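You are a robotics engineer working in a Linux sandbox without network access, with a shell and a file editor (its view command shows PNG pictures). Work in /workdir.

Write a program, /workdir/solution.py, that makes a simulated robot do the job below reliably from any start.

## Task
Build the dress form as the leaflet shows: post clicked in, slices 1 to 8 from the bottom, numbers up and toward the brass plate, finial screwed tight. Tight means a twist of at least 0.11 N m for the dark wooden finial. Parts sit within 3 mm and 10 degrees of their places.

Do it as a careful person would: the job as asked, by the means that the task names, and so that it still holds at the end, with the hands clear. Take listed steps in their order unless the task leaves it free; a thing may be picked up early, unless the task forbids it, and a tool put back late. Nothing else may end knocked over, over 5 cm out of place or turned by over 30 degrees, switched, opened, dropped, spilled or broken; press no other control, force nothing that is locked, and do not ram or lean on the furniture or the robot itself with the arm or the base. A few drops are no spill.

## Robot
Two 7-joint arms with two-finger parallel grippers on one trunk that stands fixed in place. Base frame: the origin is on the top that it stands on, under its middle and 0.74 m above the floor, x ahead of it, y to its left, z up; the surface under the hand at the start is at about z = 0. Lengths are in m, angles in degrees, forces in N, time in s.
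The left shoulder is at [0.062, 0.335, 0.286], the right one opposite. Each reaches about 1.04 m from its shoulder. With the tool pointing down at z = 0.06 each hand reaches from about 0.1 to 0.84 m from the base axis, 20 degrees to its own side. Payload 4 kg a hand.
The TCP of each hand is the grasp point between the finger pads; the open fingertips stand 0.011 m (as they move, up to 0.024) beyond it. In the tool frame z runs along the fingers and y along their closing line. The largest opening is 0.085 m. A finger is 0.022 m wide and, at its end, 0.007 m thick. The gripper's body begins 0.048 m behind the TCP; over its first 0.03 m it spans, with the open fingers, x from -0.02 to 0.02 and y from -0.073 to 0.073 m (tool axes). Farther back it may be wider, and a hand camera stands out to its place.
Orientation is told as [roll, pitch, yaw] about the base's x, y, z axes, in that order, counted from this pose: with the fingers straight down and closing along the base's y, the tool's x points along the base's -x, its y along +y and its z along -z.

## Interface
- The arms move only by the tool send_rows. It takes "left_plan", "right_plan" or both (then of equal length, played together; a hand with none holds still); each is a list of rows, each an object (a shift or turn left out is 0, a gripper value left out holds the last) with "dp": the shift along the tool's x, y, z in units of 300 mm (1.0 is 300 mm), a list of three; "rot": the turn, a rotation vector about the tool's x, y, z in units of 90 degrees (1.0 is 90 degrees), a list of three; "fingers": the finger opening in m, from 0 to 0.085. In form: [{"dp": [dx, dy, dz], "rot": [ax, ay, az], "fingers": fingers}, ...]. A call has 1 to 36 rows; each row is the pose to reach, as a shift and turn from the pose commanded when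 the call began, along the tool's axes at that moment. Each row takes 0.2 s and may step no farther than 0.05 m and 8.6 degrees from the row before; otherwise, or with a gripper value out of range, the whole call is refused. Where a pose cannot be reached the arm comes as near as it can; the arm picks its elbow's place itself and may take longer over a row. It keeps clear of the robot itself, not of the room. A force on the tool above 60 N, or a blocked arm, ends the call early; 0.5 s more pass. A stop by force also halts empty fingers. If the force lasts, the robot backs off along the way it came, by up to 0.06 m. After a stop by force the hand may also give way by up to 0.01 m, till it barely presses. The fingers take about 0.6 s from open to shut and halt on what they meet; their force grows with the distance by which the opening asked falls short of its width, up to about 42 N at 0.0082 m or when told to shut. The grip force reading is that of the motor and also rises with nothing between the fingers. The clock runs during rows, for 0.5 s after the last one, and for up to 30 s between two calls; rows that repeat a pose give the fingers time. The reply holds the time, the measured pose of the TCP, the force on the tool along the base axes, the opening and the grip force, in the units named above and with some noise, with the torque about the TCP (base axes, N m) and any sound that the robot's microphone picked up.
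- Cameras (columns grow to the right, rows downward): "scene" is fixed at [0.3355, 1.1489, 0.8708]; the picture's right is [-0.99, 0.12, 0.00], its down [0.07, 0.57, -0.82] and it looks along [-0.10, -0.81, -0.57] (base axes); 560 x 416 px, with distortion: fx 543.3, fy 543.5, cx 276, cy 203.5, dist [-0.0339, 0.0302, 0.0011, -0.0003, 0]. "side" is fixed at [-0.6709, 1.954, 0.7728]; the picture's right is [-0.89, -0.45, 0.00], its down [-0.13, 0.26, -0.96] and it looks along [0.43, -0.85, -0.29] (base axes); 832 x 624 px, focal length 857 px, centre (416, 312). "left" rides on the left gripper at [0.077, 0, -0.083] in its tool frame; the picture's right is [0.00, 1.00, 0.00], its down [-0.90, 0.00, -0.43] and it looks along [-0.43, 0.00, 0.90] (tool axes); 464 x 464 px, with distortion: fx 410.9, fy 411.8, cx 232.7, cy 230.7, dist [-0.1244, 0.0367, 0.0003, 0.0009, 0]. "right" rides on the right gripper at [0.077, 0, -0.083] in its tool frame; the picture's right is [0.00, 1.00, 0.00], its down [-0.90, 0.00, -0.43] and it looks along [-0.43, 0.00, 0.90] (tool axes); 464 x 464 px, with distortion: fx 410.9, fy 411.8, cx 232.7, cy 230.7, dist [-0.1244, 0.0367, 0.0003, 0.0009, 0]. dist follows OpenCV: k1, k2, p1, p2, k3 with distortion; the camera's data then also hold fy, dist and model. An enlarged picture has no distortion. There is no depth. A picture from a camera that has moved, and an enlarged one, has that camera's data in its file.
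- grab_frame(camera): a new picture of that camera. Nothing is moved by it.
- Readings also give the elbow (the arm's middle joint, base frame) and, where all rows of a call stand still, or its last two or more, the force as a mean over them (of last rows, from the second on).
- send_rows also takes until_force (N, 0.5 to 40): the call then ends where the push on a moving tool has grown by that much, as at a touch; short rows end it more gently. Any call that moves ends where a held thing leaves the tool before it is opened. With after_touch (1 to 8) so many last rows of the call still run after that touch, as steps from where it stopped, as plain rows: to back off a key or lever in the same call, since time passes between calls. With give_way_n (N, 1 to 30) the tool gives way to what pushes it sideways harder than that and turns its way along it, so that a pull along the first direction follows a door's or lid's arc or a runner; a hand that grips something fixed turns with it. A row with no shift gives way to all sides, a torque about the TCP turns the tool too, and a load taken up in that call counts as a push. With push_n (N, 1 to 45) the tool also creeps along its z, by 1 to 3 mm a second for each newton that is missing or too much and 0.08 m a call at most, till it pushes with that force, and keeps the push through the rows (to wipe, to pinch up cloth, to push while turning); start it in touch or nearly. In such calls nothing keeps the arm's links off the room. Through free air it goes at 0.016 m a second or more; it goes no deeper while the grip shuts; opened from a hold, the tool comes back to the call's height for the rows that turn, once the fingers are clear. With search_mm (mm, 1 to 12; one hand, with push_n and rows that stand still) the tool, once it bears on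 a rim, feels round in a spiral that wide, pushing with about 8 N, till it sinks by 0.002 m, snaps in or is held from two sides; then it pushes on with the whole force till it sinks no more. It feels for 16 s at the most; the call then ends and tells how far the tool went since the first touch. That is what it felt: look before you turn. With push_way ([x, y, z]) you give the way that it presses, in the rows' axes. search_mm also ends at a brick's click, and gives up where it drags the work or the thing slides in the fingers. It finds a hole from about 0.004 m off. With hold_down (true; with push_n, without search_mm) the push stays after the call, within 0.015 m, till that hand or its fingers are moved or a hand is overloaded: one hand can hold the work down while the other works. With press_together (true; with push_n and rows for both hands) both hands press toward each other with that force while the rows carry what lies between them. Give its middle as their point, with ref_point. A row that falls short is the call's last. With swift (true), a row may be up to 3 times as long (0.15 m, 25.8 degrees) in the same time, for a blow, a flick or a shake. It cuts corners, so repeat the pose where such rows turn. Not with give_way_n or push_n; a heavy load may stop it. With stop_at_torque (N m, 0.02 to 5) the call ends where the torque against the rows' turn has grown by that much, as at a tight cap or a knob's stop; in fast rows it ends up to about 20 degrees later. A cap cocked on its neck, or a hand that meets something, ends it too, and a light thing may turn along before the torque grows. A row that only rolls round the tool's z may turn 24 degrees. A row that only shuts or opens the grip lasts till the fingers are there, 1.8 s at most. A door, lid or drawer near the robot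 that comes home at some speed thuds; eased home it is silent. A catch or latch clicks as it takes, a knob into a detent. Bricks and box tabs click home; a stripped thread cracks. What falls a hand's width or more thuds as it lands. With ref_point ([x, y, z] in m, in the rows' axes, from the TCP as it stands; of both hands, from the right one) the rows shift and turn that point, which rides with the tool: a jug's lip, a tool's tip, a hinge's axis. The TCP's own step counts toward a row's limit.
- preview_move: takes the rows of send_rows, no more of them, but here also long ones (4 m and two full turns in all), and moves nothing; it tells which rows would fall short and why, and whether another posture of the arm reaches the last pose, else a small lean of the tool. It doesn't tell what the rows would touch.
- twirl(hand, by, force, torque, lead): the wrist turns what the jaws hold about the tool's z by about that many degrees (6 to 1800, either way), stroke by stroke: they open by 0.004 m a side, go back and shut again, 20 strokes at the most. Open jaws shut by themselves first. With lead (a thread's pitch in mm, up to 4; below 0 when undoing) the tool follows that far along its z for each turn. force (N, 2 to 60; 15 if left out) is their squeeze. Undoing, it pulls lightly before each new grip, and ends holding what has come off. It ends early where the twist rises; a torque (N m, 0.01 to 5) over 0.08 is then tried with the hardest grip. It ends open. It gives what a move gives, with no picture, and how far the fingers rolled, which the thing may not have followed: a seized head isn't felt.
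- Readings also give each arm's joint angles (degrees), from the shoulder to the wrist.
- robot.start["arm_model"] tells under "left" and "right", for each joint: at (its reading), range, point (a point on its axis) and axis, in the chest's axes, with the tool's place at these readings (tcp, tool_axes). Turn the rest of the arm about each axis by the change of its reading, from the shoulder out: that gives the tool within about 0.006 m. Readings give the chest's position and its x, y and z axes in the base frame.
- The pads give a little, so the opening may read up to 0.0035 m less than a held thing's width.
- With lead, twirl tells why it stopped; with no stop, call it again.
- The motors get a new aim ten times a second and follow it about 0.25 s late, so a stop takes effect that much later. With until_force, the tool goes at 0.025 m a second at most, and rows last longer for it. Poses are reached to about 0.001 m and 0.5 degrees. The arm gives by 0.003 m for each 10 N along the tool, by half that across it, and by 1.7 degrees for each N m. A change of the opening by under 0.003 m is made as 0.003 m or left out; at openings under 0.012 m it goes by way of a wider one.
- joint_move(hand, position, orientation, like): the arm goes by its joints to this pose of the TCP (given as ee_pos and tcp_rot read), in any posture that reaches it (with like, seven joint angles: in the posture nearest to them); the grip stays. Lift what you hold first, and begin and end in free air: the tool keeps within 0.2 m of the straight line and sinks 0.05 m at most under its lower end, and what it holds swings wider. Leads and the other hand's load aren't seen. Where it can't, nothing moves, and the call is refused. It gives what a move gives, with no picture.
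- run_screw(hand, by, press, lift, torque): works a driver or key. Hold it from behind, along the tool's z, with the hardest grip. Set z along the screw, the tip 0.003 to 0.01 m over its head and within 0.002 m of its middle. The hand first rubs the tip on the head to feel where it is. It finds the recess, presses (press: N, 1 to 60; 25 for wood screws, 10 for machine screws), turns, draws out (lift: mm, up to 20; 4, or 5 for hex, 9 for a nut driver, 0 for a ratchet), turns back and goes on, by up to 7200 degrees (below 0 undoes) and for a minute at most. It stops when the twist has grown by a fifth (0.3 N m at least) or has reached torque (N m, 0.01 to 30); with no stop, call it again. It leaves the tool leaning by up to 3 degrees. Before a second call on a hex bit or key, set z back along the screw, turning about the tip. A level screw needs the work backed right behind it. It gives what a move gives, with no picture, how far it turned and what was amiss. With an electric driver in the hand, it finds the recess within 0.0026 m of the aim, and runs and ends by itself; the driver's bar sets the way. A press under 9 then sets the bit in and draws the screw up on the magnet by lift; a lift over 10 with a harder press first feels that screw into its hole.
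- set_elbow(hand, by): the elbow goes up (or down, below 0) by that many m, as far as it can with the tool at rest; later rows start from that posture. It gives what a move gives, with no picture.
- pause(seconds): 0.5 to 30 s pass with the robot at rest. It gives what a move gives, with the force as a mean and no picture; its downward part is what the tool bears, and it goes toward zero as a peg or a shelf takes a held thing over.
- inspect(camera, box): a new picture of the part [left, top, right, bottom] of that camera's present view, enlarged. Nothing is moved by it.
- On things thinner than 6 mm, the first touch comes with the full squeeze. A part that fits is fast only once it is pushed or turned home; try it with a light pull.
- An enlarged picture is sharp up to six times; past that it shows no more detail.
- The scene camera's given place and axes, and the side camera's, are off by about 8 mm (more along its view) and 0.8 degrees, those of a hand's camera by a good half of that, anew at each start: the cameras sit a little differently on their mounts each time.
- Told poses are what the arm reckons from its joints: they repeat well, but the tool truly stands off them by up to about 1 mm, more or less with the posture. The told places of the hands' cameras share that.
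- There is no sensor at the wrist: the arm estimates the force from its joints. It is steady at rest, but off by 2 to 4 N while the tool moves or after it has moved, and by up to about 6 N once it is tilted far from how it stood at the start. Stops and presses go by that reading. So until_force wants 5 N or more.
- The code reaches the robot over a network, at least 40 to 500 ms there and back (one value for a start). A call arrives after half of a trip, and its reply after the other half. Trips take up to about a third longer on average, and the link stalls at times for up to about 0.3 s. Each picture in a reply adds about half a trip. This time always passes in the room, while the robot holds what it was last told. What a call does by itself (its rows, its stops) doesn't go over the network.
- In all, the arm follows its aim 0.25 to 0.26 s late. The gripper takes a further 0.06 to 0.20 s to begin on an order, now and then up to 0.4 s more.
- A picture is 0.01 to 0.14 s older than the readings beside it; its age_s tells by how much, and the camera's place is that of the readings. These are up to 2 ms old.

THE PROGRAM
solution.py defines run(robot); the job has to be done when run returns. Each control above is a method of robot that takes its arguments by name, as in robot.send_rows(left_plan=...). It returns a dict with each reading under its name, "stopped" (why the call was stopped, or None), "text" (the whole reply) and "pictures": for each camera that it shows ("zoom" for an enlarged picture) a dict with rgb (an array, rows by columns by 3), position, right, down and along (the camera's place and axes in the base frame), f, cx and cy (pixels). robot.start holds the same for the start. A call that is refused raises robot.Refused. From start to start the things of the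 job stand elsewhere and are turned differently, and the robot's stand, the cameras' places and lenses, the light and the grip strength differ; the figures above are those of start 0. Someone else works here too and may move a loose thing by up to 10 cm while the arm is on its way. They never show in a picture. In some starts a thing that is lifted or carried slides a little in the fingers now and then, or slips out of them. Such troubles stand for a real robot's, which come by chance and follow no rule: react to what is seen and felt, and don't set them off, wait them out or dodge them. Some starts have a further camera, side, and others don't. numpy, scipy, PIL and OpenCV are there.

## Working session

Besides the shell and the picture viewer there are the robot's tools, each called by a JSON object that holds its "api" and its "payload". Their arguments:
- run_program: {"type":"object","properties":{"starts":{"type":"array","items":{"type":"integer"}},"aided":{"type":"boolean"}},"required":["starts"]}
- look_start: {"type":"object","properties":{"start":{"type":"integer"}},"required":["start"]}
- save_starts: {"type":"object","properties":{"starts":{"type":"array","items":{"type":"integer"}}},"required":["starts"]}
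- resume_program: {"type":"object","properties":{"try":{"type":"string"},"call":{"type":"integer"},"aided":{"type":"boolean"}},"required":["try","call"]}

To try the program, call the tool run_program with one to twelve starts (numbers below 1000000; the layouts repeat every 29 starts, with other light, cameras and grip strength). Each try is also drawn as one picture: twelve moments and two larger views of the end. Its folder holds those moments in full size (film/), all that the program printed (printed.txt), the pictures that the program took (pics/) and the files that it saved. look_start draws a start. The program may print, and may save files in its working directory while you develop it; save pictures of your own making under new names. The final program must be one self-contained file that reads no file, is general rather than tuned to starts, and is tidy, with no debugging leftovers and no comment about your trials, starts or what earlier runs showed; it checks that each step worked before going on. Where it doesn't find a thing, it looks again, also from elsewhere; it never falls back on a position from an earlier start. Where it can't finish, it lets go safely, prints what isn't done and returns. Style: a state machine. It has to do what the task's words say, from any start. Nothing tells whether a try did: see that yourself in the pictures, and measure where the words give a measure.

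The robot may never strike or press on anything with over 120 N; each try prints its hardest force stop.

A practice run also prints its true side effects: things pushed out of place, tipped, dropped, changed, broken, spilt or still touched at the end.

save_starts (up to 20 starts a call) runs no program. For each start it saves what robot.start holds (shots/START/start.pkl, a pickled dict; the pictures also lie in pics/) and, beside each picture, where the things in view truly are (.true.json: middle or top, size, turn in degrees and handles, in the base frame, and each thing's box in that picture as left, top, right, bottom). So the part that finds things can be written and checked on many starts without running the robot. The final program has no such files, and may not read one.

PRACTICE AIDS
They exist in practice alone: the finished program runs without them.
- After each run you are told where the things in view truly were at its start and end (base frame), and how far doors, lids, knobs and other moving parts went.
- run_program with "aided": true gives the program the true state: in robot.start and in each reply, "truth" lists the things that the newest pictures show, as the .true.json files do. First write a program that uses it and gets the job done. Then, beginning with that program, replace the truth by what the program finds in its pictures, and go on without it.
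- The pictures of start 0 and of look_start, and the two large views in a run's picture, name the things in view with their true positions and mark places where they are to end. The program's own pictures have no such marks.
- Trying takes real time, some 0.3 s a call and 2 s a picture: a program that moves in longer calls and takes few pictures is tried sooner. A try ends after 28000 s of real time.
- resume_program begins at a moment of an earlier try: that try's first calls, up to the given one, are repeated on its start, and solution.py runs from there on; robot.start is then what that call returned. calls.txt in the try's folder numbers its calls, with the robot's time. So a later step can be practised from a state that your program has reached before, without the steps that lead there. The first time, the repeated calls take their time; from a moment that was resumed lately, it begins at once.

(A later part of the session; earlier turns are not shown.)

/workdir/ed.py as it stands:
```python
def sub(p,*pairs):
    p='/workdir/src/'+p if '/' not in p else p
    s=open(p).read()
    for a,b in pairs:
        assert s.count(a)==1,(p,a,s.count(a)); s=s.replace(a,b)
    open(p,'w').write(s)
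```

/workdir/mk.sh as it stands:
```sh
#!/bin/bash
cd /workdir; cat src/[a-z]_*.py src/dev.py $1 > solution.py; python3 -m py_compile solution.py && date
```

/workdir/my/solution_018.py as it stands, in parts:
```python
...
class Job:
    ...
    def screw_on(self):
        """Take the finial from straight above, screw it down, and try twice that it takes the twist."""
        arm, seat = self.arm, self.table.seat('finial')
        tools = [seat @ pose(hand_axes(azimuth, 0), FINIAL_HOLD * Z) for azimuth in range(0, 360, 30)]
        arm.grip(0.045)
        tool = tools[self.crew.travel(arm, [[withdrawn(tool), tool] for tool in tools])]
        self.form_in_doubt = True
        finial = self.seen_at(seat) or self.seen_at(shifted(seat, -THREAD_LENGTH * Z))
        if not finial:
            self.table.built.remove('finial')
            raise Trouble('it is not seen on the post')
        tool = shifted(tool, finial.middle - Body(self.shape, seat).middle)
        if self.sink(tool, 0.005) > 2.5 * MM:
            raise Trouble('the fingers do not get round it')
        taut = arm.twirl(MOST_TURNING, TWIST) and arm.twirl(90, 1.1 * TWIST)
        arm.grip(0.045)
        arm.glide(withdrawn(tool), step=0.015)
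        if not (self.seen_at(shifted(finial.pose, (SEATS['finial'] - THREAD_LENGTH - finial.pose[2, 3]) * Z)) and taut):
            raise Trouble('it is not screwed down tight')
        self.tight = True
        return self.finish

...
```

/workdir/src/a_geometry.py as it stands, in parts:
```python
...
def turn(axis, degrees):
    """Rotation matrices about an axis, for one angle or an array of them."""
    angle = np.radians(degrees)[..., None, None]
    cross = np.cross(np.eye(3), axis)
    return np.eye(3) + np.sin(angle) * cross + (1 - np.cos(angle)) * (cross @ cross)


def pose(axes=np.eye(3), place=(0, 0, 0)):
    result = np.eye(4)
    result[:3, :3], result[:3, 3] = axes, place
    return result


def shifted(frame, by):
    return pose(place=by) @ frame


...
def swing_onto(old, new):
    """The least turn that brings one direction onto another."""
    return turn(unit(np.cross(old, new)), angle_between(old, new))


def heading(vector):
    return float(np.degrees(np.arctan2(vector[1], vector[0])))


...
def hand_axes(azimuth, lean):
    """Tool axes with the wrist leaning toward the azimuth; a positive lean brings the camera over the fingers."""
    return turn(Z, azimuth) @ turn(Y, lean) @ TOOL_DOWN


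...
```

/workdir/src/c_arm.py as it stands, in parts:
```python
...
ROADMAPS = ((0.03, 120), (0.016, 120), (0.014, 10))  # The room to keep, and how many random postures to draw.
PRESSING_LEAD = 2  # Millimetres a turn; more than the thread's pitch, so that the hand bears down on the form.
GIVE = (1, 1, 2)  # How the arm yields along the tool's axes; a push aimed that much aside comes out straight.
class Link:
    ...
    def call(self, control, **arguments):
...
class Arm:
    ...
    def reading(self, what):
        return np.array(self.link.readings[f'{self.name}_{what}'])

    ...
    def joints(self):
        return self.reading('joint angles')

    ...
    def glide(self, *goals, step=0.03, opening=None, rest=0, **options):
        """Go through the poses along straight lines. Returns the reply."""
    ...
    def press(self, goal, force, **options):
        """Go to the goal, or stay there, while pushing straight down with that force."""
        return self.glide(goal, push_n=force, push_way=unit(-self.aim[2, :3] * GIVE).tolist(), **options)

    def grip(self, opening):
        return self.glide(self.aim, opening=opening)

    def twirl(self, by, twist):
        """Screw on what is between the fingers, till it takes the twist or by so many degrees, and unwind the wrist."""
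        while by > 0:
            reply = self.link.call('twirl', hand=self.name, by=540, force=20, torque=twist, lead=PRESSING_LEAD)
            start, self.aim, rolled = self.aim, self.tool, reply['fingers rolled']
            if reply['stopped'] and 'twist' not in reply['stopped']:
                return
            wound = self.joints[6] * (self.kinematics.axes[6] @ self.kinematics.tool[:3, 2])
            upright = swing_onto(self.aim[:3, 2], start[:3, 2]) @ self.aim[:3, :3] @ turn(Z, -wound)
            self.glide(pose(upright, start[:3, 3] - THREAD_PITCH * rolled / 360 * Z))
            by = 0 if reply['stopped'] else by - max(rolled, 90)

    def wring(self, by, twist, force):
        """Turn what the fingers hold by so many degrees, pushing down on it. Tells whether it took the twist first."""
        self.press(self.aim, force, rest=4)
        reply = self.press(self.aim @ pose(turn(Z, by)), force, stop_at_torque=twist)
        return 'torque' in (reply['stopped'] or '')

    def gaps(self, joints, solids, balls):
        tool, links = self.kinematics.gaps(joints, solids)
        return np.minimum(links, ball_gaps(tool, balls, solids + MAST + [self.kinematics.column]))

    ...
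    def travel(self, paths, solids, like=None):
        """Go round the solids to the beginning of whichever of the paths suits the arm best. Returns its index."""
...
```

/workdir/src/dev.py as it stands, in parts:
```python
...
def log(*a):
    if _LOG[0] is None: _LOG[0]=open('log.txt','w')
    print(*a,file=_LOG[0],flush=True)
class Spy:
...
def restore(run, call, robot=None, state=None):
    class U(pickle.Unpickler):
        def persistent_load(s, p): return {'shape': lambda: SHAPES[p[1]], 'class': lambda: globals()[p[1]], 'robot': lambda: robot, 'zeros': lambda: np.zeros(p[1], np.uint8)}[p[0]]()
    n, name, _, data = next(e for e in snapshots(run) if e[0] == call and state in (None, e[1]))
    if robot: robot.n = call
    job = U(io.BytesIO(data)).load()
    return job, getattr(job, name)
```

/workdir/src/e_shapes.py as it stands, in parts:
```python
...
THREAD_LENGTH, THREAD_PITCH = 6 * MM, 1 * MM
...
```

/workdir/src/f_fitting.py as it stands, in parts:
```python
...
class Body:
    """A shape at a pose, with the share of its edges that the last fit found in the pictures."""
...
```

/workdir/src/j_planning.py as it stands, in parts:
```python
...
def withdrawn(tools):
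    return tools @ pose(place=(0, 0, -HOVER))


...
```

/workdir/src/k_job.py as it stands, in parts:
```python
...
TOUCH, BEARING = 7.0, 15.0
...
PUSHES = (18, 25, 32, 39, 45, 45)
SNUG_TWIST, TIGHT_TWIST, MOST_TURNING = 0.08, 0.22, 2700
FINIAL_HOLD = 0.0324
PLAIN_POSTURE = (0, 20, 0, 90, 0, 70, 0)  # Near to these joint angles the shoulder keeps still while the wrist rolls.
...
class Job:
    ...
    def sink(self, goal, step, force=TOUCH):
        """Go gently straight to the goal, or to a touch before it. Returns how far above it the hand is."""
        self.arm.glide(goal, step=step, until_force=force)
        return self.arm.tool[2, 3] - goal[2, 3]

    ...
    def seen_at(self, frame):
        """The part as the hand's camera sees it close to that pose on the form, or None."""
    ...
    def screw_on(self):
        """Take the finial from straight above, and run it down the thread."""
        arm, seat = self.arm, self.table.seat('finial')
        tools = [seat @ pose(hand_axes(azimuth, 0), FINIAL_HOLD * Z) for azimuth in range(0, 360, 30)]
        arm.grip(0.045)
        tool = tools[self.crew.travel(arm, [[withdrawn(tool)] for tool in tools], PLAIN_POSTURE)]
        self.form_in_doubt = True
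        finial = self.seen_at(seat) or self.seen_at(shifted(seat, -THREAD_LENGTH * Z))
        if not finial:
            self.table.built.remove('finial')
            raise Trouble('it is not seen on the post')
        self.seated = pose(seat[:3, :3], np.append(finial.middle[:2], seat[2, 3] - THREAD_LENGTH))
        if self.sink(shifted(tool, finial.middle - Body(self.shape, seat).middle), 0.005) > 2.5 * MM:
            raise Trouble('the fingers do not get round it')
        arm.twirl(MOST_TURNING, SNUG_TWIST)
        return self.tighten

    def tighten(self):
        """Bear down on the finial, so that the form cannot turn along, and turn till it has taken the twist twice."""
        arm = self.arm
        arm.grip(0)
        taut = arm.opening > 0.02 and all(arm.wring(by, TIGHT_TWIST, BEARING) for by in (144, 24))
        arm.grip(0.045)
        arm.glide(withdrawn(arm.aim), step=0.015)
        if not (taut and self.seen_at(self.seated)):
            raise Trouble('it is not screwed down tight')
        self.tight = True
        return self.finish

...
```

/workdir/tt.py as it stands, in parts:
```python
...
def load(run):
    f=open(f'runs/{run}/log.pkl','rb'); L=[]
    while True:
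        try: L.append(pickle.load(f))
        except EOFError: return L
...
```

{"api": "resume_program", "payload": {"try": "025_start164", "call": 398}}

```text
start 164: the program ran to its end; ended at 978 s after 23 calls; force stops 0; side effects: none; picture: runs/029_start164/film.png
truly, at the start (base frame, m): dress form foot middle [0.265, -0.122, 0.014], turned -82.0 degrees; long dark sleeve middle [0.421, 0.24, 0.022], turned 66.0 degrees; dress form slice middle [0.249, -0.437, 0.017], turned -152.0 degrees; dress form slice middle [0.361, 0.158, 0.017], turned 90.0 degrees; dress form slice middle [0.234, 0.019, 0.017], turned 176.0 degrees; dress form slice middle [0.356, -0.33, 0.017], turned 169.0 degrees; dress form slice middle [0.263, 0.211, 0.017], turned 66.0 degrees; dress form slice middle [0.366, -0.418, 0.017], turned 82.0 degrees; dress form slice middle [0.341, 0.041, 0.017], turned 79.0 degrees; dress form slice middle [0.27, -0.292, 0.017], turned -84.0 degrees; short pale neck middle [0.444, -0.378, 0.017], turned -108.0 degrees; brass neck disc middle [0.502, -0.464, 0.008], turned 1.0 degrees; flat metal post middle [0.45, -0.022, 0.015], turned 88.0 degrees; dark wooden finial middle [0.433, -0.226, 0.022], turned -10.0 degrees; post board middle [0.358, 0.095, 0.016], turned -90.0 degrees; dress form leaflet middle [0.613, -0.093, 0.133], turned -93.0 degrees
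truly, at the end (base frame, m): dress form foot middle [0.264, -0.122, 0.014], turned -80.0 degrees; long dark sleeve middle [0.264, -0.122, 0.05], turned -161.0 degrees; dress form slice middle [0.265, -0.122, 0.077], turned -80.0 degrees; dress form slice middle [0.265, -0.122, 0.095], turned -79.0 degrees; dress form slice middle [0.265, -0.122, 0.113], turned -80.0 degrees; dress form slice middle [0.263, -0.123, 0.131], turned -79.0 degrees; dress form slice middle [0.26, -0.122, 0.149], turned -79.0 degrees; dress form slice middle [0.26, -0.123, 0.167], turned -80.0 degrees; dress form slice middle [0.261, -0.123, 0.185], turned -80.0 degrees; dress form slice middle [0.264, -0.123, 0.203], turned -79.0 degrees; short pale neck middle [0.264, -0.123, 0.221], turned -149.0 degrees; brass neck disc middle [0.264, -0.122, 0.234], turned 101.0 degrees; flat metal post middle [0.264, -0.122, 0.128], turned 100.0 degrees; dark wooden finial middle [0.264, -0.122, 0.255], turned 53.0 degrees
The dress form is built.
```

```bash
cd /workdir && cat runs/029_start164/log.txt | sed -E "s/  +/ /g; s/\{'by[^}]*\}//; s/'push_way': \[[^]]*\],?//" | cut -c1-220
```

```text
STATE screw_on finial 398
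 399 send_ r 776.1 [0.2983, -0.1864, 0.3138] [-1.1, -50.1, 118.8] F [3.2, 1.8, -3.5] w 0.0452 0.1 q [-9, 13, 1, 112, -37, 91, -38] 
 400 joint r 778.0 [0.2767, -0.1541, 0.3568] [-15.1, -19.3, 172.9] F [1.9, 0.8, -1.8] w 0.0452 0.0 q [9, 1, -5, 101, -21, 89, -22] dq 4 
 401 joint r 780.1 [0.2642, -0.1213, 0.3453] [0.1, -0.2, -141.9] F [1.2, 0.7, -1.1] w 0.0452 0.1 q [43, -2, -1, 101, 0, 80, -7] dq 2 
 402 inspect r [159, 155, 306, 303] pic 0
SEATED finial 0.76 [1.7579 0.5398 0.9685] [-1.7935 -1.0057 -0.6061]
 403 send_ r 783.7 [0.266, -0.1209, 0.2767] [0.1, -0.2, -142.0] F [1.6, 2.2, -0.6] w 0.0452 0.0 q [43, 0, -2, 111, 0, 67, -7] {'until_force': 7.0} 
 404 twirl r 829.2 [0.2645, -0.1215, 0.2754] [0.1, 0.2, -142.4] F [0.8, 0.6, 0.4] w 0.0392 0.2 q [31, 0, -14, 112, 0, 67, -7]  ['fingers rolled: 540.0', 'strokes: 5']
 405 send_ r 830.0 [0.2666, -0.1214, 0.2747] [0.1, 0.1, -134.3] F [1.0, 0.9, -0.9] w 0.0392 0.1 q [30, 0, -14, 112, 0, 66, 0] 
 406 twirl r 875.2 [0.2642, -0.1218, 0.274] [1.2, -0.2, -134.4] F [0.1, 2.0, -1.1] w 0.0396 0.1 q [26, 1, -20, 112, 1, 67, -1]  ['fingers rolled: 540.0', 'strokes: 5']
 407 send_ r 876.0 [0.2668, -0.121, 0.2729] [-0.1, 0.0, -132.4] F [1.1, 2.3, -2.1] w 0.0396 0.1 q [25, 1, -19, 112, 0, 66, 2] 
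 408 twirl r 921.5 [0.2647, -0.1216, 0.2729] [-0.7, 0.3, -132.7] F [-0.2, 3.3, -0.4] w 0.0396 0.3 q [23, 0, -21, 112, 0, 66, 2]  ['fingers rolled: 540.0', 'strokes: 5']
 409 send_ r 922.3 [0.2661, -0.1204, 0.2714] [-0.3, 0.3, -135.4] F [0.1, 3.2, -1.1] w 0.0396 0.0 q [24, 1, -21, 112, 0, 66, 0] 
 410 twirl r 963.1 [0.264, -0.1217, 0.2708] [-0.3, 0.1, -121.9] F [0.6, 1.3, -2.0] w 0.0392 0.0 q [23, 1, -22, 112, 0, 66, 12]  ['fingers rolled: 394.0', 'strokes: 5', 'stopped: the twist at the wrist rose to the torque 
 411 send_ r 964.0 [0.2666, -0.1213, 0.2706] [0.1, 0.0, -134.9] F [0.8, 1.6, -0.9] w 0.0392 0.0 q [23, 1, -22, 112, 0, 66, 0] 
STATE tighten finial 411
 412 send_ r 965.2 [0.2659, -0.1203, 0.2705] [0.0, 0.0, -134.8] F [-0.9, 3.4, -1.1] w 0.0276 50.5 q [23, 1, -22, 112, 0, 66, 0] 
 413 send_ r 966.8 [0.266, -0.12, 0.2705] [0.0, 0.1, -134.9] F [-3.4, 0.1, 15.7] w 0.0276 51.2 q [23, 1, -22, 112, 0, 66, 0] {'push_n': 15.0, } 
 414 send_ r 967.7 [0.2661, -0.1205, 0.2702] [0.0, 0.2, -136.9] F [0.6, 1.9, -1.3] w 0.0276 50.5 q [23, 1, -22, 112, 0, 66, -2] {'push_n': 15.0,  'stop_at_torque': 0.22} ['stopped in row 2 (right hand): the torque grew b
 415 send_ r 969.3 [0.2662, -0.1202, 0.2702] [0.0, 0.3, -136.5] F [-2.0, -1.4, 15.4] w 0.0276 51.0 q [23, 1, -22, 112, 0, 65, -2] {'push_n': 15.0, } 
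 416 send_ r 970.2 [0.2661, -0.1204, 0.2701] [0.1, 0.4, -138.1] F [0.0, 0.9, -1.2] w 0.0276 51.0 q [23, 1, -22, 112, 0, 65, -4] {'push_n': 15.0,  'stop_at_torque': 0.22} ['stopped in row 2 (right hand): the torque grew b
 417 send_ r 971.4 [0.2662, -0.1203, 0.2701] [0.1, 0.4, -137.7] F [0.4, 1.2, -1.2] w 0.0448 0.1 q [23, 1, -22, 112, 0, 65, -3] 
 418 send_ r 973.0 [0.2656, -0.1205, 0.3404] [0.1, 0.4, -137.8] F [1.5, 3.1, -0.6] w 0.0448 0.1 q [22, -2, -21, 102, 0, 79, -2] 
 419 inspect r [160, 156, 307, 303] pic 1
SEATED finial 0.74 [-2.2482 -1.3904 -0.5698] [-0.3282 -0.1192 -0.4473]
STATE finish finial 419
 420 joint r 975.3 [0.3965, -0.2678, 0.4797] [-9.3, 24.5, -163.4] F [-0.3, 2.6, -0.4] w 0.0448 0.0 q [0, -10, 4, 90, -16, 81, 22] dq 1 
 421 joint r 977.5 [0.3399, -0.5047, 0.6602] [0.0, 55.0, -179.7] F [2.2, 3.8, 1.6] w 0.0448 0.0 q [-23, -19, 29, 77, -32, 83, 47] dq 2 
```

```bash
cd /workdir && export OMP_NUM_THREADS=1 OPENBLAS_NUM_THREADS=1 && cat > t41.py <<'E'
import pickle,sys
f=open(f'/workdir/runs/{sys.argv[1]}/log.pkl','rb'); n=int(sys.argv[2])-1
while True:
    try: name,k,r=pickle.load(f)
    except EOFError: break
    if name=='start': continue
    n+=1
    if name in('twirl','send_rows') and n>=int(sys.argv[3]):
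        h=k.get('hand') or ('left' if 'left_plan' in k else 'right')
        print(n,name,r[h+'_tcp_rot'][2],'T',r[h+'_torque'],'Fz',r[h+'_force'][2],'w',r[h+'_width'],(r['stopped'] or '')[:70])
E
python3 t41.py 029_start164 399 403
cat > x_screw3.py <<'E'

def run(robot):
    robot = Spy(robot)
    job, st = restore('025_start164', 398, robot, 'screw_on')
    job.crew.left.link.readings = robot.start
    arm, seat = job.arm, job.table.seat('finial')
    tools = [seat @ pose(hand_axes(azimuth, 0), FINIAL_HOLD * Z) for azimuth in range(0, 360, 30)]
    arm.grip(0.045)
    tool = tools[job.crew.travel(arm, [[withdrawn(tool)] for tool in tools], PLAIN_POSTURE)]
    finial = job.seen_at(seat)
    tool = shifted(tool, finial.middle - Body(job.shape, seat).middle)
    job.sink(tool, 0.005)
    arm.twirl(1600, 0.15)
    arm.link.call('twirl', hand='right', by=300, force=20, torque=0.15, lead=2); arm.aim = arm.tool
    arm.glide(arm.aim @ pose(turn(Z, -160)))
    def T(tag): log('TORQUE', tag, round(heading(arm.tool[:3, 0]), 1), arm.reading('torque'), arm.reading('force'))
    arm.grip(0); arm.glide(arm.aim, rest=6); T('gripped')
    arm.press(arm.aim, 15, rest=6); T('pushed')
    for k in range(20):
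        arm.press(arm.aim @ pose(turn(Z, 16)), 15, rest=5); T(1920 + 16 * (k + 1))
        if arm.link.sounds and 'crack' in arm.link.sounds[-1]: break
    arm.grip(0.045); arm.glide(arm.aim, rest=6); T('open')
    arm.glide(withdrawn(arm.aim), step=0.015)
E
./mk.sh x_screw3.py
```

```text
403 send_rows -142.0 T [-0.41, 0.21, -0.16] Fz -0.6 w 0.0452 
404 twirl -142.4 T [-0.12, 0.15, 0.06] Fz 0.4 w 0.0392 
405 send_rows -134.3 T [-0.22, 0.05, 0.02] Fz -0.9 w 0.0392 
406 twirl -134.4 T [-0.27, 0.04, 0.04] Fz -1.1 w 0.0396 
407 send_rows -132.4 T [-0.36, 0.07, 0.1] Fz -2.1 w 0.0396 
408 twirl -132.7 T [-0.64, 0.05, -0.1] Fz -0.4 w 0.0396 
409 send_rows -135.4 T [-0.75, 0.03, 0.01] Fz -1.1 w 0.0396 
410 twirl -121.9 T [-0.24, 0.1, -0.04] Fz -2.0 w 0.0392 the twist at the wrist rose to the torque asked for
411 send_rows -134.9 T [-0.36, 0.1, -0.11] Fz -0.9 w 0.0392 
412 send_rows -134.8 T [-0.26, 0.15, -0.16] Fz -1.1 w 0.0276 
413 send_rows -134.9 T [-0.28, 0.32, -0.15] Fz 15.7 w 0.0276 
414 send_rows -136.9 T [-0.39, 0.06, -0.33] Fz -1.3 w 0.0276 stopped in row 2 (right hand): the torque grew by the amount asked; th
415 send_rows -136.5 T [-0.38, 0.17, -0.18] Fz 15.4 w 0.0276 
416 send_rows -138.1 T [-0.26, 0.09, -0.21] Fz -1.2 w 0.0276 stopped in row 2 (right hand): the torque grew by the amount asked; th
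417 send_rows -137.7 T [-0.23, 0.1, -0.03] Fz -1.2 w 0.0448 
418 send_rows -137.8 T [-0.64, 0.23, -0.1] Fz -0.6 w 0.0448 
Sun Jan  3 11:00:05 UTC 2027
```

{"api": "resume_program", "payload": {"try": "025_start164", "call": 398}}

```text
start 164: the program crashed; ended at 982 s after 30 calls; force stops 0; side effects: form finial is still touched; picture: runs/030_start164/film.png
truly, at the start (base frame, m): dress form foot middle [0.265, -0.122, 0.014], turned -82.0 degrees; long dark sleeve middle [0.421, 0.24, 0.022], turned 66.0 degrees; dress form slice middle [0.249, -0.437, 0.017], turned -152.0 degrees; dress form slice middle [0.361, 0.158, 0.017], turned 90.0 degrees; dress form slice middle [0.234, 0.019, 0.017], turned 176.0 degrees; dress form slice middle [0.356, -0.33, 0.017], turned 169.0 degrees; dress form slice middle [0.263, 0.211, 0.017], turned 66.0 degrees; dress form slice middle [0.366, -0.418, 0.017], turned 82.0 degrees; dress form slice middle [0.341, 0.041, 0.017], turned 79.0 degrees; dress form slice middle [0.27, -0.292, 0.017], turned -84.0 degrees; short pale neck middle [0.444, -0.378, 0.017], turned -108.0 degrees; brass neck disc middle [0.502, -0.464, 0.008], turned 1.0 degrees; flat metal post middle [0.45, -0.022, 0.015], turned 88.0 degrees; dark wooden finial middle [0.433, -0.226, 0.022], turned -10.0 degrees; post board middle [0.358, 0.095, 0.016], turned -90.0 degrees; dress form leaflet middle [0.613, -0.093, 0.133], turned -93.0 degrees
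truly, at the end (base frame, m): dress form foot middle [0.264, -0.122, 0.014], turned -82.0 degrees; long dark sleeve middle [0.265, -0.122, 0.05], turned -164.0 degrees; dress form slice middle [0.265, -0.122, 0.077], turned -82.0 degrees; dress form slice middle [0.265, -0.121, 0.095], turned -82.0 degrees; dress form slice middle [0.265, -0.121, 0.113], turned -82.0 degrees; dress form slice middle [0.263, -0.121, 0.131], turned -82.0 degrees; dress form slice middle [0.26, -0.121, 0.149], turned -82.0 degrees; dress form slice middle [0.26, -0.121, 0.167], turned -82.0 degrees; dress form slice middle [0.262, -0.121, 0.185], turned -82.0 degrees; dress form slice middle [0.265, -0.121, 0.202], turned -82.0 degrees; short pale neck middle [0.265, -0.121, 0.22], turned -152.0 degrees; brass neck disc middle [0.265, -0.122, 0.233], turned 97.0 degrees; flat metal post middle [0.265, -0.121, 0.128], turned 98.0 degrees; dark wooden finial middle [0.265, -0.121, 0.254], turned -52.0 degrees; post board middle [0.358, 0.095, 0.016], turned -90.0 degrees; finial board middle [0.358, -0.355, 0.009], turned -90.0 degrees
Traceback (most recent call last):
  File "solution.py", line 2247, in run
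    arm.press(arm.aim @ pose(turn(Z, 16)), 15, rest=5); T(1920 + 16 * (k + 1))
    ~~~~~~~~~^^^^^^^^^^^^^^^^^^^^^^^^^^^^^^^^^^^^^^^^^
  File "solution.py", line 367, in press
    return self.glide(goal, push_n=force, push_way=unit(-self.aim[2, :3] * GIVE).tolist(), **options)
           ~~~~~~~~~~^^^^^^^^^^^^^^^^^^^^^^^^^^^^^^^^^^^^^^^^^^^^^^^^^^^^^^^^^^^^^^^^^^^^^^^^^^^^^^^^
  File "solution.py", line 360, in glide
    raise Trouble(f'the {self.name} hand fell short of its goal')
<run_path>.Trouble: the right hand fell short of its goal
```

```bash
cd /workdir && d=$(ls -d runs/*_start164 | tail -1); echo $d; grep -E "TORQUE|twirl|heard" $d/log.txt | sed -E "s/  +/ /g; s/\{'by[^}]*\}//; s/'push_way': \[[^]]*\],?//" | cut -c1-200
```

```text
runs/030_start164
 404 twirl r 829.3 [0.2643, -0.1214, 0.2752] [0.9, 0.2, -142.1] F [1.3, 0.8, -0.9] w 0.0392 0.2 q [31, 0, -15, 112, 1, 67, -8]  ['fingers rolled: 540.0', 'strokes: 5']
 406 twirl r 876.0 [0.2653, -0.1216, 0.2729] [-0.9, 0.0, -133.2] F [1.4, 2.0, -1.2] w 0.0392 0.1 q [25, 1, -18, 112, 0, 66, 2]  ['fingers rolled: 540.0', 'strokes: 5']
 408 twirl r 922.5 [0.2647, -0.1216, 0.2717] [-0.7, -0.2, -135.5] F [2.0, 1.0, -0.7] w 0.0388 0.2 q [23, 1, -21, 112, 0, 66, 0]  ['fingers rolled: 540.0', 'strokes: 5']
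 410 twirl r 944.4 [0.2644, -0.1211, 0.2707] [0.1, -0.1, 104.8] F [0.1, 1.9, -1.9] w 0.0392 0.0 q [25, 1, -20, 112, 0, 66, -120]  ['fingers rolled: 300.0', 'strokes: 3']
TORQUE gripped 84.9 [-0.33 0.3 0.1 ] [1.9 1.9 1.3]
TORQUE pushed 84.9 [-0.41 0.35 0.11] [-0.5 -0.3 15.1]
TORQUE 1936 69.1 [-0.51 0.34 -0.01] [ 0.8 0.3 13.2]
TORQUE 1952 52.8 [-0.47 0.19 -0.04] [-0.3 0.2 15.1]
TORQUE 1968 37.0 [-0.66 0.27 -0.1 ] [ 0.3 1.6 14.8]
TORQUE 1984 21.0 [-0.43 0.18 -0.08] [ 0.4 -0.1 16. ]
TORQUE 2000 5.0 [-0.27 0.45 -0.1 ] [ 3.4 -1.8 14.2]
TORQUE 2016 -11.1 [-0.39 0.6 0.03] [ 3.2 -3.3 16.9]
TORQUE 2032 -27.1 [-0.16 0.17 0.15] [ 0. -4.1 14.9]
TORQUE 2048 -43.3 [-0.43 0.17 0.05] [-0.4 -2.2 13.6]
TORQUE 2064 -59.2 [-0.6 0.36 -0.03] [ 0.6 -1. 14.4]
TORQUE 2080 -75.2 [-0.4 0.27 -0.02] [ 1.3 -1.6 12.9]
TORQUE 2096 -91.1 [-0.27 0.4 -0.1 ] [ 2. -3.7 14.9]
TORQUE 2112 -107.4 [-0.55 0.22 0.03] [-2.2 -3.7 16.8]
TORQUE 2128 -123.5 [-0.57 0.08 0.07] [-2.5 -3.8 16.4]
```

```bash
cd /workdir && export OMP_NUM_THREADS=1 OPENBLAS_NUM_THREADS=1 && python3 sm.py 025 | cut -c1-330; for s in 168 171 169; do grep "STATE screw_on" runs/025_start$s/log.txt; done; python3 - <<'E'
import json,glob
f=sorted(glob.glob('/workdir/shots/0/pics/*scene*.true.json'))[0]
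d=json.load(open(f)); print(str(d)[:700])
E
```

```text
172(L27) po:l-25/154 snap25 s2:hand0.87[0,0,7,0,-2,0] s2:hand0.86[2,0,6,0,-1,0] s3:r-35/177 s8:seat0.73[0,-1,4,-1,0,0] !310 slice 8 it is not seen on its seat; fi:block tw720 tw720 tw416* tw1* | The dress form is built.
168(L23) po:block snap25 !152 slice 2 it does not lie where it did; !164 slice 2 there is no way to take it; s8:seat0.8[0,-1,3,-1,0,0] di:block tw720 tw720 tw402* tw1* | The dress form is built.
171(L26) po:hand0.65[1,0,-5,0,0,0] snap32 s4:r-35/155 fi:block tw720 tw720 tw402* tw2* | The dress form is built.
167(L22) snap32 s2:r0/168R s3:r-10/270R s4:l-30/156 fi:r65/135R !409 finial the fingers did not get hold of it; tw720 tw720 tw483* tw0* | The dress form is built.
173(L28) po:l-95/144R po:hand0.51[0,1,-3,-1,1,0] snap18 s5:r10/247R di:block di:block !414 finial it does not lie where it did; fi:r-30/242 tw720 tw720 tw412* tw1* | The dress form is built.
169(L24) snap25 s1:r-40/171R s3:l0/161R s3:<the held thing left the tool> !208 slice 3 it slipped out of the fingers; s3:r-40/179 s8:r-40/271 s8:<the held thing left the tool> !338 slice 8 it slipped out of the fingers; ref ref ref fi:block fi:block fi:block fi:block fi:block fi:block fi:block tw720 tw720 tw402* tw2* | The dress
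170(L25) snap25 !244 slice 6 the fingers did not get hold of it; s8:hand0.77[0,0,-1,1,-6,0] fi:l90/278R ref fi:block fi:block fi:block fi:block fi:block fi:block fi:block tw720 tw720 tw620* tw0* | The dress form is built.
165(L20) po:l-95/126R ref snap25 s1:l-15/163R s3:hand0.87[3,-1,10,-3,0,0] s8:seat0.64[1,0,3,0,1,0] fi:r75/289R !398 finial the fingers did not get hold of it; fi:r70/429R tw720 tw720 tw451* tw0* | The dress form is built.
166(L21) po:r110/126R po:hand0.19[4,0,3,0,1,0] po:block snap25 !119 sleeve it does not lie where it did; sl:l-90/160R s1:r-45/186R s3:r0/159R s3:hand0.9[3,-1,8,-3,0,0] s4:seat0.73[-3,0,1,0,0,-2] s8:hand0.77[1,0,8,-1,1,-2] tw720 tw720 tw419* tw1* | The dress form is built.
164(L19) po:hand0.47[1,0,4,0,3,0] po:hand0.52[2,1,-6,-1,-2,0] po:hand0.66[2,0,-6,0,-1,0] snap18 s3:hand0.91[3,1,11,-2,0,0] ref s8:hand0.81[0,-1,9,1,-4,-2] di:block tw666 tw720 tw720 tw401* tw1* tw11* fi:seat0.44[0,-1,1,0,1,0] !398 finial it is not screwed down tight; fi:seat0.78[0,-2,-5,1,2,-1] tw1* tw1* | The dress form is buil
STATE screw_on finial 409
STATE screw_on finial 396
STATE screw_on finial 477
{'time_s': 0.0, 'things': [{'name': 'dress form foot', 'centre': [0.239, -0.011, 0.014], 'size': [0.116, 0.116, 0.028], 'yaw': -92.0, 'tilt': 0, 'foot_top_z': [0.0, 0.028], 'box': [243, 207, 287, 234]}, {'name': 'long dark sleeve', 'centre': [0.415, 0.346, 0.015], 'size': [0.03, 0.03, 0.036], 'yaw': -174.0, 'tilt': 90, 'foot_top_z': [-0.004, 0.033], 'box': [190, 313, 206, 335]}, {'name': 'dress form slice', 'centre': [0.271, -0.317, 0.017], 'size': [0.09, 0.058, 0.018], 'yaw': -90.0, 'tilt': 0, 'foot_top_z': [0.008, 0.026], 'box': [235, 150, 254, 169]}, {'name': 'dress form slice', 'centre': [0.361, 0.257, 0.017], 'size': [0.09, 0.058, 0.018], 'yaw': 90.0, 'tilt': 0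, 'foot_top_z': [0.008, 0.
```

```bash
cd /workdir && export OMP_NUM_THREADS=1 OPENBLAS_NUM_THREADS=1 && cat > x_screw4.py <<'E'

def run(robot):
    robot = Spy(robot)
    job, st = restore('025_start171', 396, robot, 'screw_on')
    job.crew.left.link.readings = robot.start
    arm, seat = job.arm, job.table.seat('finial')
    def T(tag):
        t = robot.r.grab_frame(camera='scene').get('truth')
        t = t['things'] if isinstance(t, dict) else t
        keep = [x for x in t if any(w in x['name'] for w in ('finial', 'disc', 'foot', 'neck')) and 'board' not in x['name']]
        log('TRUE', tag, [(x['name'].split()[-1], x['centre'][2], x['yaw'], x.get('foot_top_z'), {k: v for k, v in x.items() if k not in ('name', 'centre', 'size', 'yaw', 'tilt', 'foot_top_z', 'box')} or '') for x in keep])
    T('start')
    tools = [seat @ pose(hand_axes(azimuth, 0), FINIAL_HOLD * Z) for azimuth in range(0, 360, 30)]
    arm.grip(0.045)
    tool = tools[job.crew.travel(arm, [[withdrawn(tool)] for tool in tools], PLAIN_POSTURE)]
    finial = job.seen_at(seat)
    tool = shifted(tool, finial.middle - Body(job.shape, seat).middle)
    job.sink(tool, 0.005)
    for k in range(3):
        arm.twirl(1, 0.15); T(540 * (k + 1))
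    for tw in (0.04, 0.06, 0.08, 0.09, 0.11, 0.13, 0.15, 0.18, 0.2, 0.23, 0.26, 0.3):
        r = arm.link.call('twirl', hand=arm.name, by=540 if tw < 0.1 else 90, force=20, torque=tw, lead=2); arm.aim = arm.tool
        arm.glide(pose(swing_onto(arm.aim[:3, 2], -Z) @ arm.aim[:3, :3], np.append(tool[:2, 3], tool[2, 3] - 0.005)))
        T((tw, r['fingers rolled'], bool(r['stopped'])))
    arm.grip(0.045)
    arm.glide(withdrawn(arm.aim), step=0.015)
E
./mk.sh x_screw4.py
```

```text
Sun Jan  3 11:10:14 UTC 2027
```

{"api": "resume_program", "payload": {"try": "025_start171", "call": 396, "aided": true}}

```text
start 171: the program ran to its end; ended at 1282 s after 53 calls; force stops 0; side effects: none; picture: runs/031_start171/film.png
truly, at the start (base frame, m): dress form foot middle [0.316, -0.081, 0.014], turned -179.0 degrees; long dark sleeve middle [0.473, 0.262, 0.026], turned -19.0 degrees; dress form slice middle [0.254, -0.413, 0.017], turned 144.0 degrees; dress form slice middle [0.361, 0.208, 0.017], turned 90.0 degrees; dress form slice middle [0.241, 0.057, 0.017], turned 32.0 degrees; dress form slice middle [0.361, -0.242, 0.017], turned -100.0 degrees; dress form slice middle [0.265, 0.167, 0.017], turned 15.0 degrees; dress form slice middle [0.39, -0.357, 0.017], turned -67.0 degrees; dress form slice middle [0.411, 0.06, 0.017], turned 115.0 degrees; dress form slice middle [0.27, -0.242, 0.017], turned -84.0 degrees; short pale neck middle [0.487, -0.406, 0.017], turned -41.0 degrees; brass neck disc middle [0.462, -0.162, 0.008], turned 70.0 degrees; flat metal post middle [0.45, 0.205, 0.132], turned -90.0 degrees; dark wooden finial middle [0.477, -0.292, 0.022], turned -55.0 degrees; dress form leaflet middle [0.615,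 -0.106, 0.133], turned -91.0 degrees; post board middle [0.358, 0.145, 0.016], turned -90.0 degrees
truly, at the end (base frame, m): dress form foot middle [0.316, -0.082, 0.014], turned -179.0 degrees; long dark sleeve middle [0.316, -0.082, 0.05], turned -39.0 degrees; dress form slice middle [0.315, -0.083, 0.077], turned 180.0 degrees; dress form slice middle [0.315, -0.082, 0.095], turned 179.0 degrees; dress form slice middle [0.316, -0.082, 0.113], turned -180.0 degrees; dress form slice middle [0.315, -0.08, 0.131], turned 180.0 degrees; dress form slice middle [0.316, -0.077, 0.149], turned 179.0 degrees; dress form slice middle [0.316, -0.077, 0.167], turned 179.0 degrees; dress form slice middle [0.316, -0.079, 0.185], turned 180.0 degrees; dress form slice middle [0.316, -0.081, 0.203], turned 180.0 degrees; short pale neck middle [0.316, -0.082, 0.221], turned 39.0 degrees; brass neck disc middle [0.316, -0.082, 0.234], turned 40.0 degrees; flat metal post middle [0.316, -0.082, 0.128], turned 0.0 degrees; dark wooden finial middle [0.316, -0.082, 0.255], turned 62.0 degrees; dress form leaflet middle [0.615, -0.106, 0.133], turned -91.0 degrees; finial board middle [0.358, -0.305, 0.009], turned -90.0 degrees
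```

```bash
cd /workdir && d=$(ls -d runs/*_start171 | tail -1); echo $d; grep -E "TRUE|heard" $d/log.txt | sed -E "s/  +/ /g; s/, ''//g; s/'//g" | cut -c1-260
```

```text
runs/031_start171
TRUE start [(foot, 0.014, -179.0, [0.0, 0.028]), (neck, 0.22, 38.0, [0.211, 0.229]), (disc, 0.233, 40.0, [0.229, 0.237]), (finial, 0.26, 150.0, [0.243, 0.277])]
TRUE 540 [(foot, 0.014, -179.0, [0.0, 0.028]), (neck, 0.22, 38.0, [0.211, 0.229]), (disc, 0.233, 40.0, [0.229, 0.237]), (finial, 0.258, -33.0, [0.241, 0.275])]
TRUE 1080 [(foot, 0.014, -179.0, [0.0, 0.028]), (neck, 0.221, 38.0, [0.212, 0.23]), (disc, 0.234, 40.0, [0.23, 0.238]), (finial, 0.257, 147.0, [0.24, 0.274])]
TRUE 1620 [(foot, 0.014, -179.0, [0.0, 0.028]), (neck, 0.22, 38.0, [0.211, 0.229]), (disc, 0.233, 40.0, [0.229, 0.237]), (finial, 0.255, -33.0, [0.238, 0.272])]
TRUE (0.04, 224.0, True) [(foot, 0.014, -179.0, [0.0, 0.028]), (neck, 0.221, 38.0, [0.212, 0.23]), (disc, 0.234, 40.0, [0.23, 0.238]), (finial, 0.255, 95.0, [0.238, 0.272])]
TRUE (0.06, 1.0, True) [(foot, 0.014, -179.0, [0.0, 0.028]), (neck, 0.221, 38.0, [0.212, 0.23]), (disc, 0.234, 40.0, [0.23, 0.238]), (finial, 0.255, 91.0, [0.238, 0.272])]
TRUE (0.08, 1.0, True) [(foot, 0.014, -179.0, [0.0, 0.028]), (neck, 0.221, 39.0, [0.212, 0.23]), (disc, 0.234, 41.0, [0.23, 0.238]), (finial, 0.255, 86.0, [0.238, 0.272])]
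TRUE (0.09, 0.0, True) [(foot, 0.014, -179.0, [0.0, 0.028]), (neck, 0.221, 39.0, [0.212, 0.23]), (disc, 0.234, 41.0, [0.23, 0.238]), (finial, 0.255, 85.0, [0.238, 0.272])]
TRUE (0.11, 0.0, True) [(foot, 0.014, -179.0, [0.0, 0.028]), (neck, 0.221, 39.0, [0.212, 0.23]), (disc, 0.234, 41.0, [0.23, 0.238]), (finial, 0.255, 83.0, [0.238, 0.272])]
TRUE (0.13, 0.0, True) [(foot, 0.014, -179.0, [0.0, 0.028]), (neck, 0.221, 39.0, [0.212, 0.23]), (disc, 0.234, 40.0, [0.23, 0.238]), (finial, 0.255, 81.0, [0.238, 0.272])]
TRUE (0.15, 1.0, True) [(foot, 0.014, -179.0, [0.0, 0.028]), (neck, 0.221, 39.0, [0.212, 0.23]), (disc, 0.234, 40.0, [0.23, 0.238]), (finial, 0.255, 78.0, [0.238, 0.272])]
TRUE (0.18, 2.0, True) [(foot, 0.014, -179.0, [0.0, 0.028]), (neck, 0.221, 39.0, [0.212, 0.23]), (disc, 0.234, 40.0, [0.23, 0.238]), (finial, 0.255, 75.0, [0.238, 0.272])]
TRUE (0.2, 1.0, True) [(foot, 0.014, -179.0, [0.0, 0.028]), (neck, 0.221, 38.0, [0.212, 0.23]), (disc, 0.234, 40.0, [0.23, 0.238]), (finial, 0.255, 72.0, [0.238, 0.272])]
TRUE (0.23, 2.0, True) [(foot, 0.014, -179.0, [0.0, 0.028]), (neck, 0.221, 38.0, [0.212, 0.23]), (disc, 0.234, 40.0, [0.23, 0.238]), (finial, 0.255, 70.0, [0.238, 0.272])]
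TRUE (0.26, 2.0, True) [(foot, 0.014, -179.0, [0.0, 0.028]), (neck, 0.221, 38.0, [0.212, 0.23]), (disc, 0.234, 40.0, [0.23, 0.238]), (finial, 0.255, 67.0, [0.238, 0.272])]
TRUE (0.3, 1.0, True) [(foot, 0.014, -179.0, [0.0, 0.028]), (neck, 0.221, 39.0, [0.212, 0.23]), (disc, 0.234, 40.0, [0.23, 0.238]), (finial, 0.255, 62.0, [0.238, 0.272])]
```

```bash
cd /workdir && export OMP_NUM_THREADS=1 OPENBLAS_NUM_THREADS=1 && python3 - <<'E'
s=open('x_screw4.py').read()
s=s.replace("'025_start171', 396","'025_start164', 398")
s=s.replace("for tw in (0.04, 0.06, 0.08, 0.09, 0.11, 0.13, 0.15, 0.18, 0.2, 0.23, 0.26, 0.3):","for tw in (0.03, 0.04, 0.06, 0.08, 0.09, 0.1, 0.11, 0.12, 0.13, 0.13, 0.15):")
s=s.replace("by=540 if tw < 0.1 else 90","by=360")
s=s.replace("""    arm.grip(0.045)
    arm.glide(withdrawn""","""    arm.grip(0)
    arm.press(arm.aim, 15, rest=4)
    for k in range(4):
        arm.press(arm.aim @ pose(turn(Z, 8)), 15, rest=3); T(('pushed', k, arm.reading('torque')[2]))
    arm.grip(0.04); T('open')
    r = arm.link.call('twirl', hand=arm.name, by=30, force=20, torque=0.13, lead=1); arm.aim = arm.tool
    T((r['fingers rolled'], bool(r['stopped'])))
    arm.grip(0.045)
    arm.glide(withdrawn""")
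s=s.replace("('finial', 'disc', 'foot', 'neck')","('finial', 'disc', 'foot')")
open('x_screw5.py','w').write(s)
E
./mk.sh x_screw5.py
```

```text
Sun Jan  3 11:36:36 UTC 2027
```

{"api": "resume_program", "payload": {"try": "025_start164", "call": 398, "aided": true}}

```text
start 164: the program ran to its end; ended at 1147 s after 64 calls; force stops 0; side effects: none; picture: runs/032_start164/film.png
truly, at the start (base frame, m): dress form foot middle [0.265, -0.122, 0.014], turned -82.0 degrees; long dark sleeve middle [0.421, 0.24, 0.022], turned 66.0 degrees; dress form slice middle [0.249, -0.437, 0.017], turned -152.0 degrees; dress form slice middle [0.361, 0.158, 0.017], turned 90.0 degrees; dress form slice middle [0.234, 0.019, 0.017], turned 176.0 degrees; dress form slice middle [0.356, -0.33, 0.017], turned 169.0 degrees; dress form slice middle [0.263, 0.211, 0.017], turned 66.0 degrees; dress form slice middle [0.366, -0.418, 0.017], turned 82.0 degrees; dress form slice middle [0.341, 0.041, 0.017], turned 79.0 degrees; dress form slice middle [0.27, -0.292, 0.017], turned -84.0 degrees; short pale neck middle [0.444, -0.378, 0.017], turned -108.0 degrees; brass neck disc middle [0.502, -0.464, 0.008], turned 1.0 degrees; flat metal post middle [0.45, -0.022, 0.015], turned 88.0 degrees; dark wooden finial middle [0.433, -0.226, 0.022], turned -10.0 degrees; post board middle [0.358, 0.095, 0.016], turned -90.0 degrees; dress form leaflet middle [0.613, -0.093, 0.133], turned -93.0 degrees
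truly, at the end (base frame, m): dress form foot middle [0.266, -0.122, 0.014], turned -162.0 degrees; long dark sleeve middle [0.266, -0.122, 0.05], turned 117.0 degrees; dress form slice middle [0.267, -0.123, 0.077], turned -162.0 degrees; dress form slice middle [0.267, -0.123, 0.095], turned -161.0 degrees; dress form slice middle [0.267, -0.123, 0.113], turned -162.0 degrees; dress form slice middle [0.266, -0.12, 0.131], turned -161.0 degrees; dress form slice middle [0.266, -0.118, 0.149], turned -162.0 degrees; dress form slice middle [0.266, -0.118, 0.166], turned -162.0 degrees; dress form slice middle [0.265, -0.119, 0.184], turned -163.0 degrees; dress form slice middle [0.267, -0.122, 0.202], turned -163.0 degrees; short pale neck middle [0.267, -0.122, 0.22], turned 118.0 degrees; brass neck disc middle [0.266, -0.122, 0.233], turned 1.0 degrees; flat metal post middle [0.266, -0.122, 0.128], turned 18.0 degrees; dark wooden finial middle [0.266, -0.122, 0.254], turned 110.0 degrees; post board middle [0.358, 0.095, 0.016], turned -90.0 degrees; finial board middle [0.358, -0.355, 0.009], turned -90.0 degrees
```

```bash
cd /workdir && d=$(ls -d runs/*_start164 | tail -1); echo $d; grep -E "TRUE|heard" $d/log.txt | sed -E "s/  +/ /g; s/, ''//g; s/'//g; s/np.float64//" | cut -c1-260; tail -12 $d/log.txt | grep -v TRUE | sed -E "s/  +/ /g; s/\{'by[^}]*\}//; s/'push_way': \[[^]]*\],?//" | cut -c1-170
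```

```text
runs/032_start164
TRUE start [(foot, 0.014, -82.0, [0.0, 0.028]), (disc, 0.233, 99.0, [0.229, 0.237]), (finial, 0.26, -83.0, [0.243, 0.277])]
TRUE 540 [(foot, 0.014, -82.0, [0.0, 0.028]), (disc, 0.233, 99.0, [0.229, 0.237]), (finial, 0.258, 96.0, [0.241, 0.275])]
TRUE 1080 [(foot, 0.014, -82.0, [0.0, 0.028]), (disc, 0.234, 99.0, [0.23, 0.238]), (finial, 0.257, -84.0, [0.24, 0.274])]
TRUE 1620 [(foot, 0.014, -82.0, [0.0, 0.028]), (disc, 0.233, 99.0, [0.229, 0.237]), (finial, 0.255, 96.0, [0.238, 0.272])]
TRUE (0.03, 360.0, False) [(foot, 0.014, -82.0, [0.0, 0.028]), (disc, 0.233, 99.0, [0.229, 0.237]), (finial, 0.254, 96.0, [0.237, 0.271])]
TRUE (0.04, 59.0, True) [(foot, 0.014, -82.0, [0.0, 0.028]), (disc, 0.233, 94.0, [0.229, 0.237]), (finial, 0.254, 30.0, [0.237, 0.271])]
TRUE (0.06, 101.0, True) [(foot, 0.014, -83.0, [0.0, 0.028]), (disc, 0.233, 87.0, [0.229, 0.237]), (finial, 0.254, -73.0, [0.237, 0.271])]
TRUE (0.08, 2.0, True) [(foot, 0.014, -84.0, [0.0, 0.028]), (disc, 0.233, 86.0, [0.229, 0.237]), (finial, 0.254, -88.0, [0.237, 0.271])]
TRUE (0.09, 2.0, True) [(foot, 0.014, -84.0, [0.0, 0.028]), (disc, 0.233, 86.0, [0.229, 0.237]), (finial, 0.254, -100.0, [0.237, 0.271])]
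TRUE (0.1, 20.0, True) [(foot, 0.014, -85.0, [0.0, 0.028]), (disc, 0.233, 82.0, [0.229, 0.237]), (finial, 0.254, -131.0, [0.237, 0.271])]
TRUE (0.11, 74.0, True) [(foot, 0.014, -161.0, [0.0, 0.028]), (disc, 0.233, 4.0, [0.229, 0.237]), (finial, 0.254, 142.0, [0.237, 0.271])]
TRUE (0.12, 2.0, True) [(foot, 0.014, -161.0, [0.0, 0.028]), (disc, 0.233, 3.0, [0.229, 0.237]), (finial, 0.254, 139.0, [0.237, 0.271])]
TRUE (0.13, 2.0, True) [(foot, 0.014, -161.0, [0.0, 0.028]), (disc, 0.233, 3.0, [0.229, 0.237]), (finial, 0.254, 136.0, [0.237, 0.271])]
TRUE (0.13, 2.0, True) [(foot, 0.014, -161.0, [0.0, 0.028]), (disc, 0.233, 3.0, [0.229, 0.237]), (finial, 0.254, 133.0, [0.237, 0.271])]
TRUE (0.15, 2.0, True) [(foot, 0.014, -161.0, [0.0, 0.028]), (disc, 0.233, 3.0, [0.229, 0.237]), (finial, 0.254, 128.0, [0.237, 0.271])]
TRUE (pushed, 0, (0.06)) [(foot, 0.014, -161.0, [0.0, 0.028]), (disc, 0.233, 2.0, [0.229, 0.237]), (finial, 0.254, 122.0, [0.237, 0.271])]
TRUE (pushed, 1, (0.21)) [(foot, 0.014, -161.0, [0.0, 0.028]), (disc, 0.233, 1.0, [0.229, 0.237]), (finial, 0.254, 114.0, [0.237, 0.271])]
TRUE (pushed, 2, (0.25)) [(foot, 0.014, -161.0, [0.0, 0.028]), (disc, 0.233, 1.0, [0.229, 0.237]), (finial, 0.254, 108.0, [0.237, 0.271])]
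TRUE (pushed, 3, (0.51)) [(foot, 0.014, -161.0, [0.0, 0.028]), (disc, 0.233, 1.0, [0.229, 0.237]), (finial, 0.254, 108.0, [0.237, 0.271])]
TRUE open [(foot, 0.014, -161.0, [0.0, 0.028]), (disc, 0.233, 1.0, [0.229, 0.237]), (finial, 0.254, 108.0, [0.237, 0.271])]
TRUE (1.0, True) [(foot, 0.014, -162.0, [0.0, 0.028]), (disc, 0.233, 1.0, [0.229, 0.237]), (finial, 0.254, 110.0, [0.237, 0.271])]
 435 send_ r 1128.2 [0.2668, -0.1212, 0.2708] [0.6, 0.2, -106.3] F [1.4, 0.4, 15.1] w 0.0276 50.2 q [21, 1, -23, 112, 1, 65, 27] {'push_n': 15, } 
 436 send_ r 1129.9 [0.2671, -0.1212, 0.2705] [0.4, 0.2, -114.2] F [-0.9, 0.5, 15.0] w 0.0276 50.4 q [22, 1, -23, 112, 0, 66, 19] {'push_n': 15, } 
 437 send_ r 1131.6 [0.2666, -0.1213, 0.27] [0.1, 0.1, -121.8] F [0.2, -1.0, 13.9] w 0.0276 50.7 q [22, 1, -23, 112, 0, 66, 12] {'push_n': 15, } 
 438 send_ r 1133.3 [0.2666, -0.1214, 0.2699] [0.0, 0.1, -121.7] F [0.4, 1.0, -0.1] w 0.0405 0.0 q [22, 1, -23, 112, 0, 66, 12] 
 439 twirl r 1144.7 [0.2667, -0.1215, 0.2701] [0.0, 0.1, -122.6] F [0.8, 3.9, -1.7] w 0.0392 0.1 q [22, 1, -23, 112, 0, 66, 11]  ['fingers rolled: 1.0', 'strokes: 2', 'st
 440 send_ r 1145.8 [0.2667, -0.1215, 0.2701] [0.0, 0.1, -122.6] F [0.7, 4.0, -1.7] w 0.0452 0.0 q [22, 1, -23, 112, 0, 66, 11] 
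 441 send_ r 1147.3 [0.2664, -0.1214, 0.3406] [0.0, 0.1, -122.7] F [1.8, 1.5, -1.5] w 0.0452 0.1 q [21, -1, -22, 101, 0, 79, 13] 
```

```bash
cd /workdir && export OMP_NUM_THREADS=1 OPENBLAS_NUM_THREADS=1 && python3 - <<'E'
from ed import sub
s=open('src/c_arm.py').read()
a=s.index("    def twirl(self, by, twist):"); b=s.index("    def gaps(self, joints, solids, balls):")
s=s[:a]+'''    def twirl(self, by, twist):
        """Screw on what is between the fingers, by so many degrees at the most. Tells whether it took the twist."""
        while by >= 30:
            reply = self.link.call('twirl', hand=self.name, by=min(by, 540), force=20, torque=twist, lead=PRESSING_LEAD)
            start, self.aim, rolled = self.aim, self.tool, reply['fingers rolled']
            if reply['stopped'] and 'twist' not in reply['stopped']:
                break
            wound = self.joints[6] * (self.kinematics.axes[6] @ self.kinematics.tool[:3, 2])
            upright = swing_onto(self.aim[:3, 2], start[:3, 2]) @ self.aim[:3, :3] @ turn(Z, -wound)
            self.glide(pose(upright, start[:3, 3] - THREAD_PITCH * rolled / 360 * Z))
            if reply['stopped']:
                return True
            by -= max(rolled, 90)
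        return False

'''+s[b:]
s=s.replace("PRESSING_LEAD = 2 ","PRESSING_LEAD = 4 ")
open('src/c_arm.py','w').write(s)
sub('k_job.py',
("SNUG_TWIST, TIGHT_TWIST, MOST_TURNING = 0.08, 0.22, 2700","TWIST, MOST_TURNING, LAST_TURN = 0.14, 2700, 12"),
("arm.twirl(MOST_TURNING, SNUG_TWIST)","arm.twirl(MOST_TURNING, TWIST)"),
('''        """Bear down on the finial, so that the form cannot turn along, and turn till it has taken the twist twice."""
        arm = self.arm
        arm.grip(0)
        taut = arm.opening > 0.02 and all(arm.wring(by, TIGHT_TWIST, BEARING) for by in (144, 24))
        arm.grip(0.045)
''','''        """Turn the finial on a little, bearing down so that the form cannot follow, and try that it takes the twist."""
        arm = self.arm
        arm.grip(0)
        taut = arm.opening > 0.02
        if taut:
            arm.press(arm.aim, BEARING, rest=4)
            arm.press(arm.aim @ pose(turn(Z, LAST_TURN)), BEARING, rest=3)
            arm.grip(0.04)
            taut = arm.twirl(30, TWIST)
        arm.grip(0.045)
'''))
E
./mk.sh x_screw.py
```

```text
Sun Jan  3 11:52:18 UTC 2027
```

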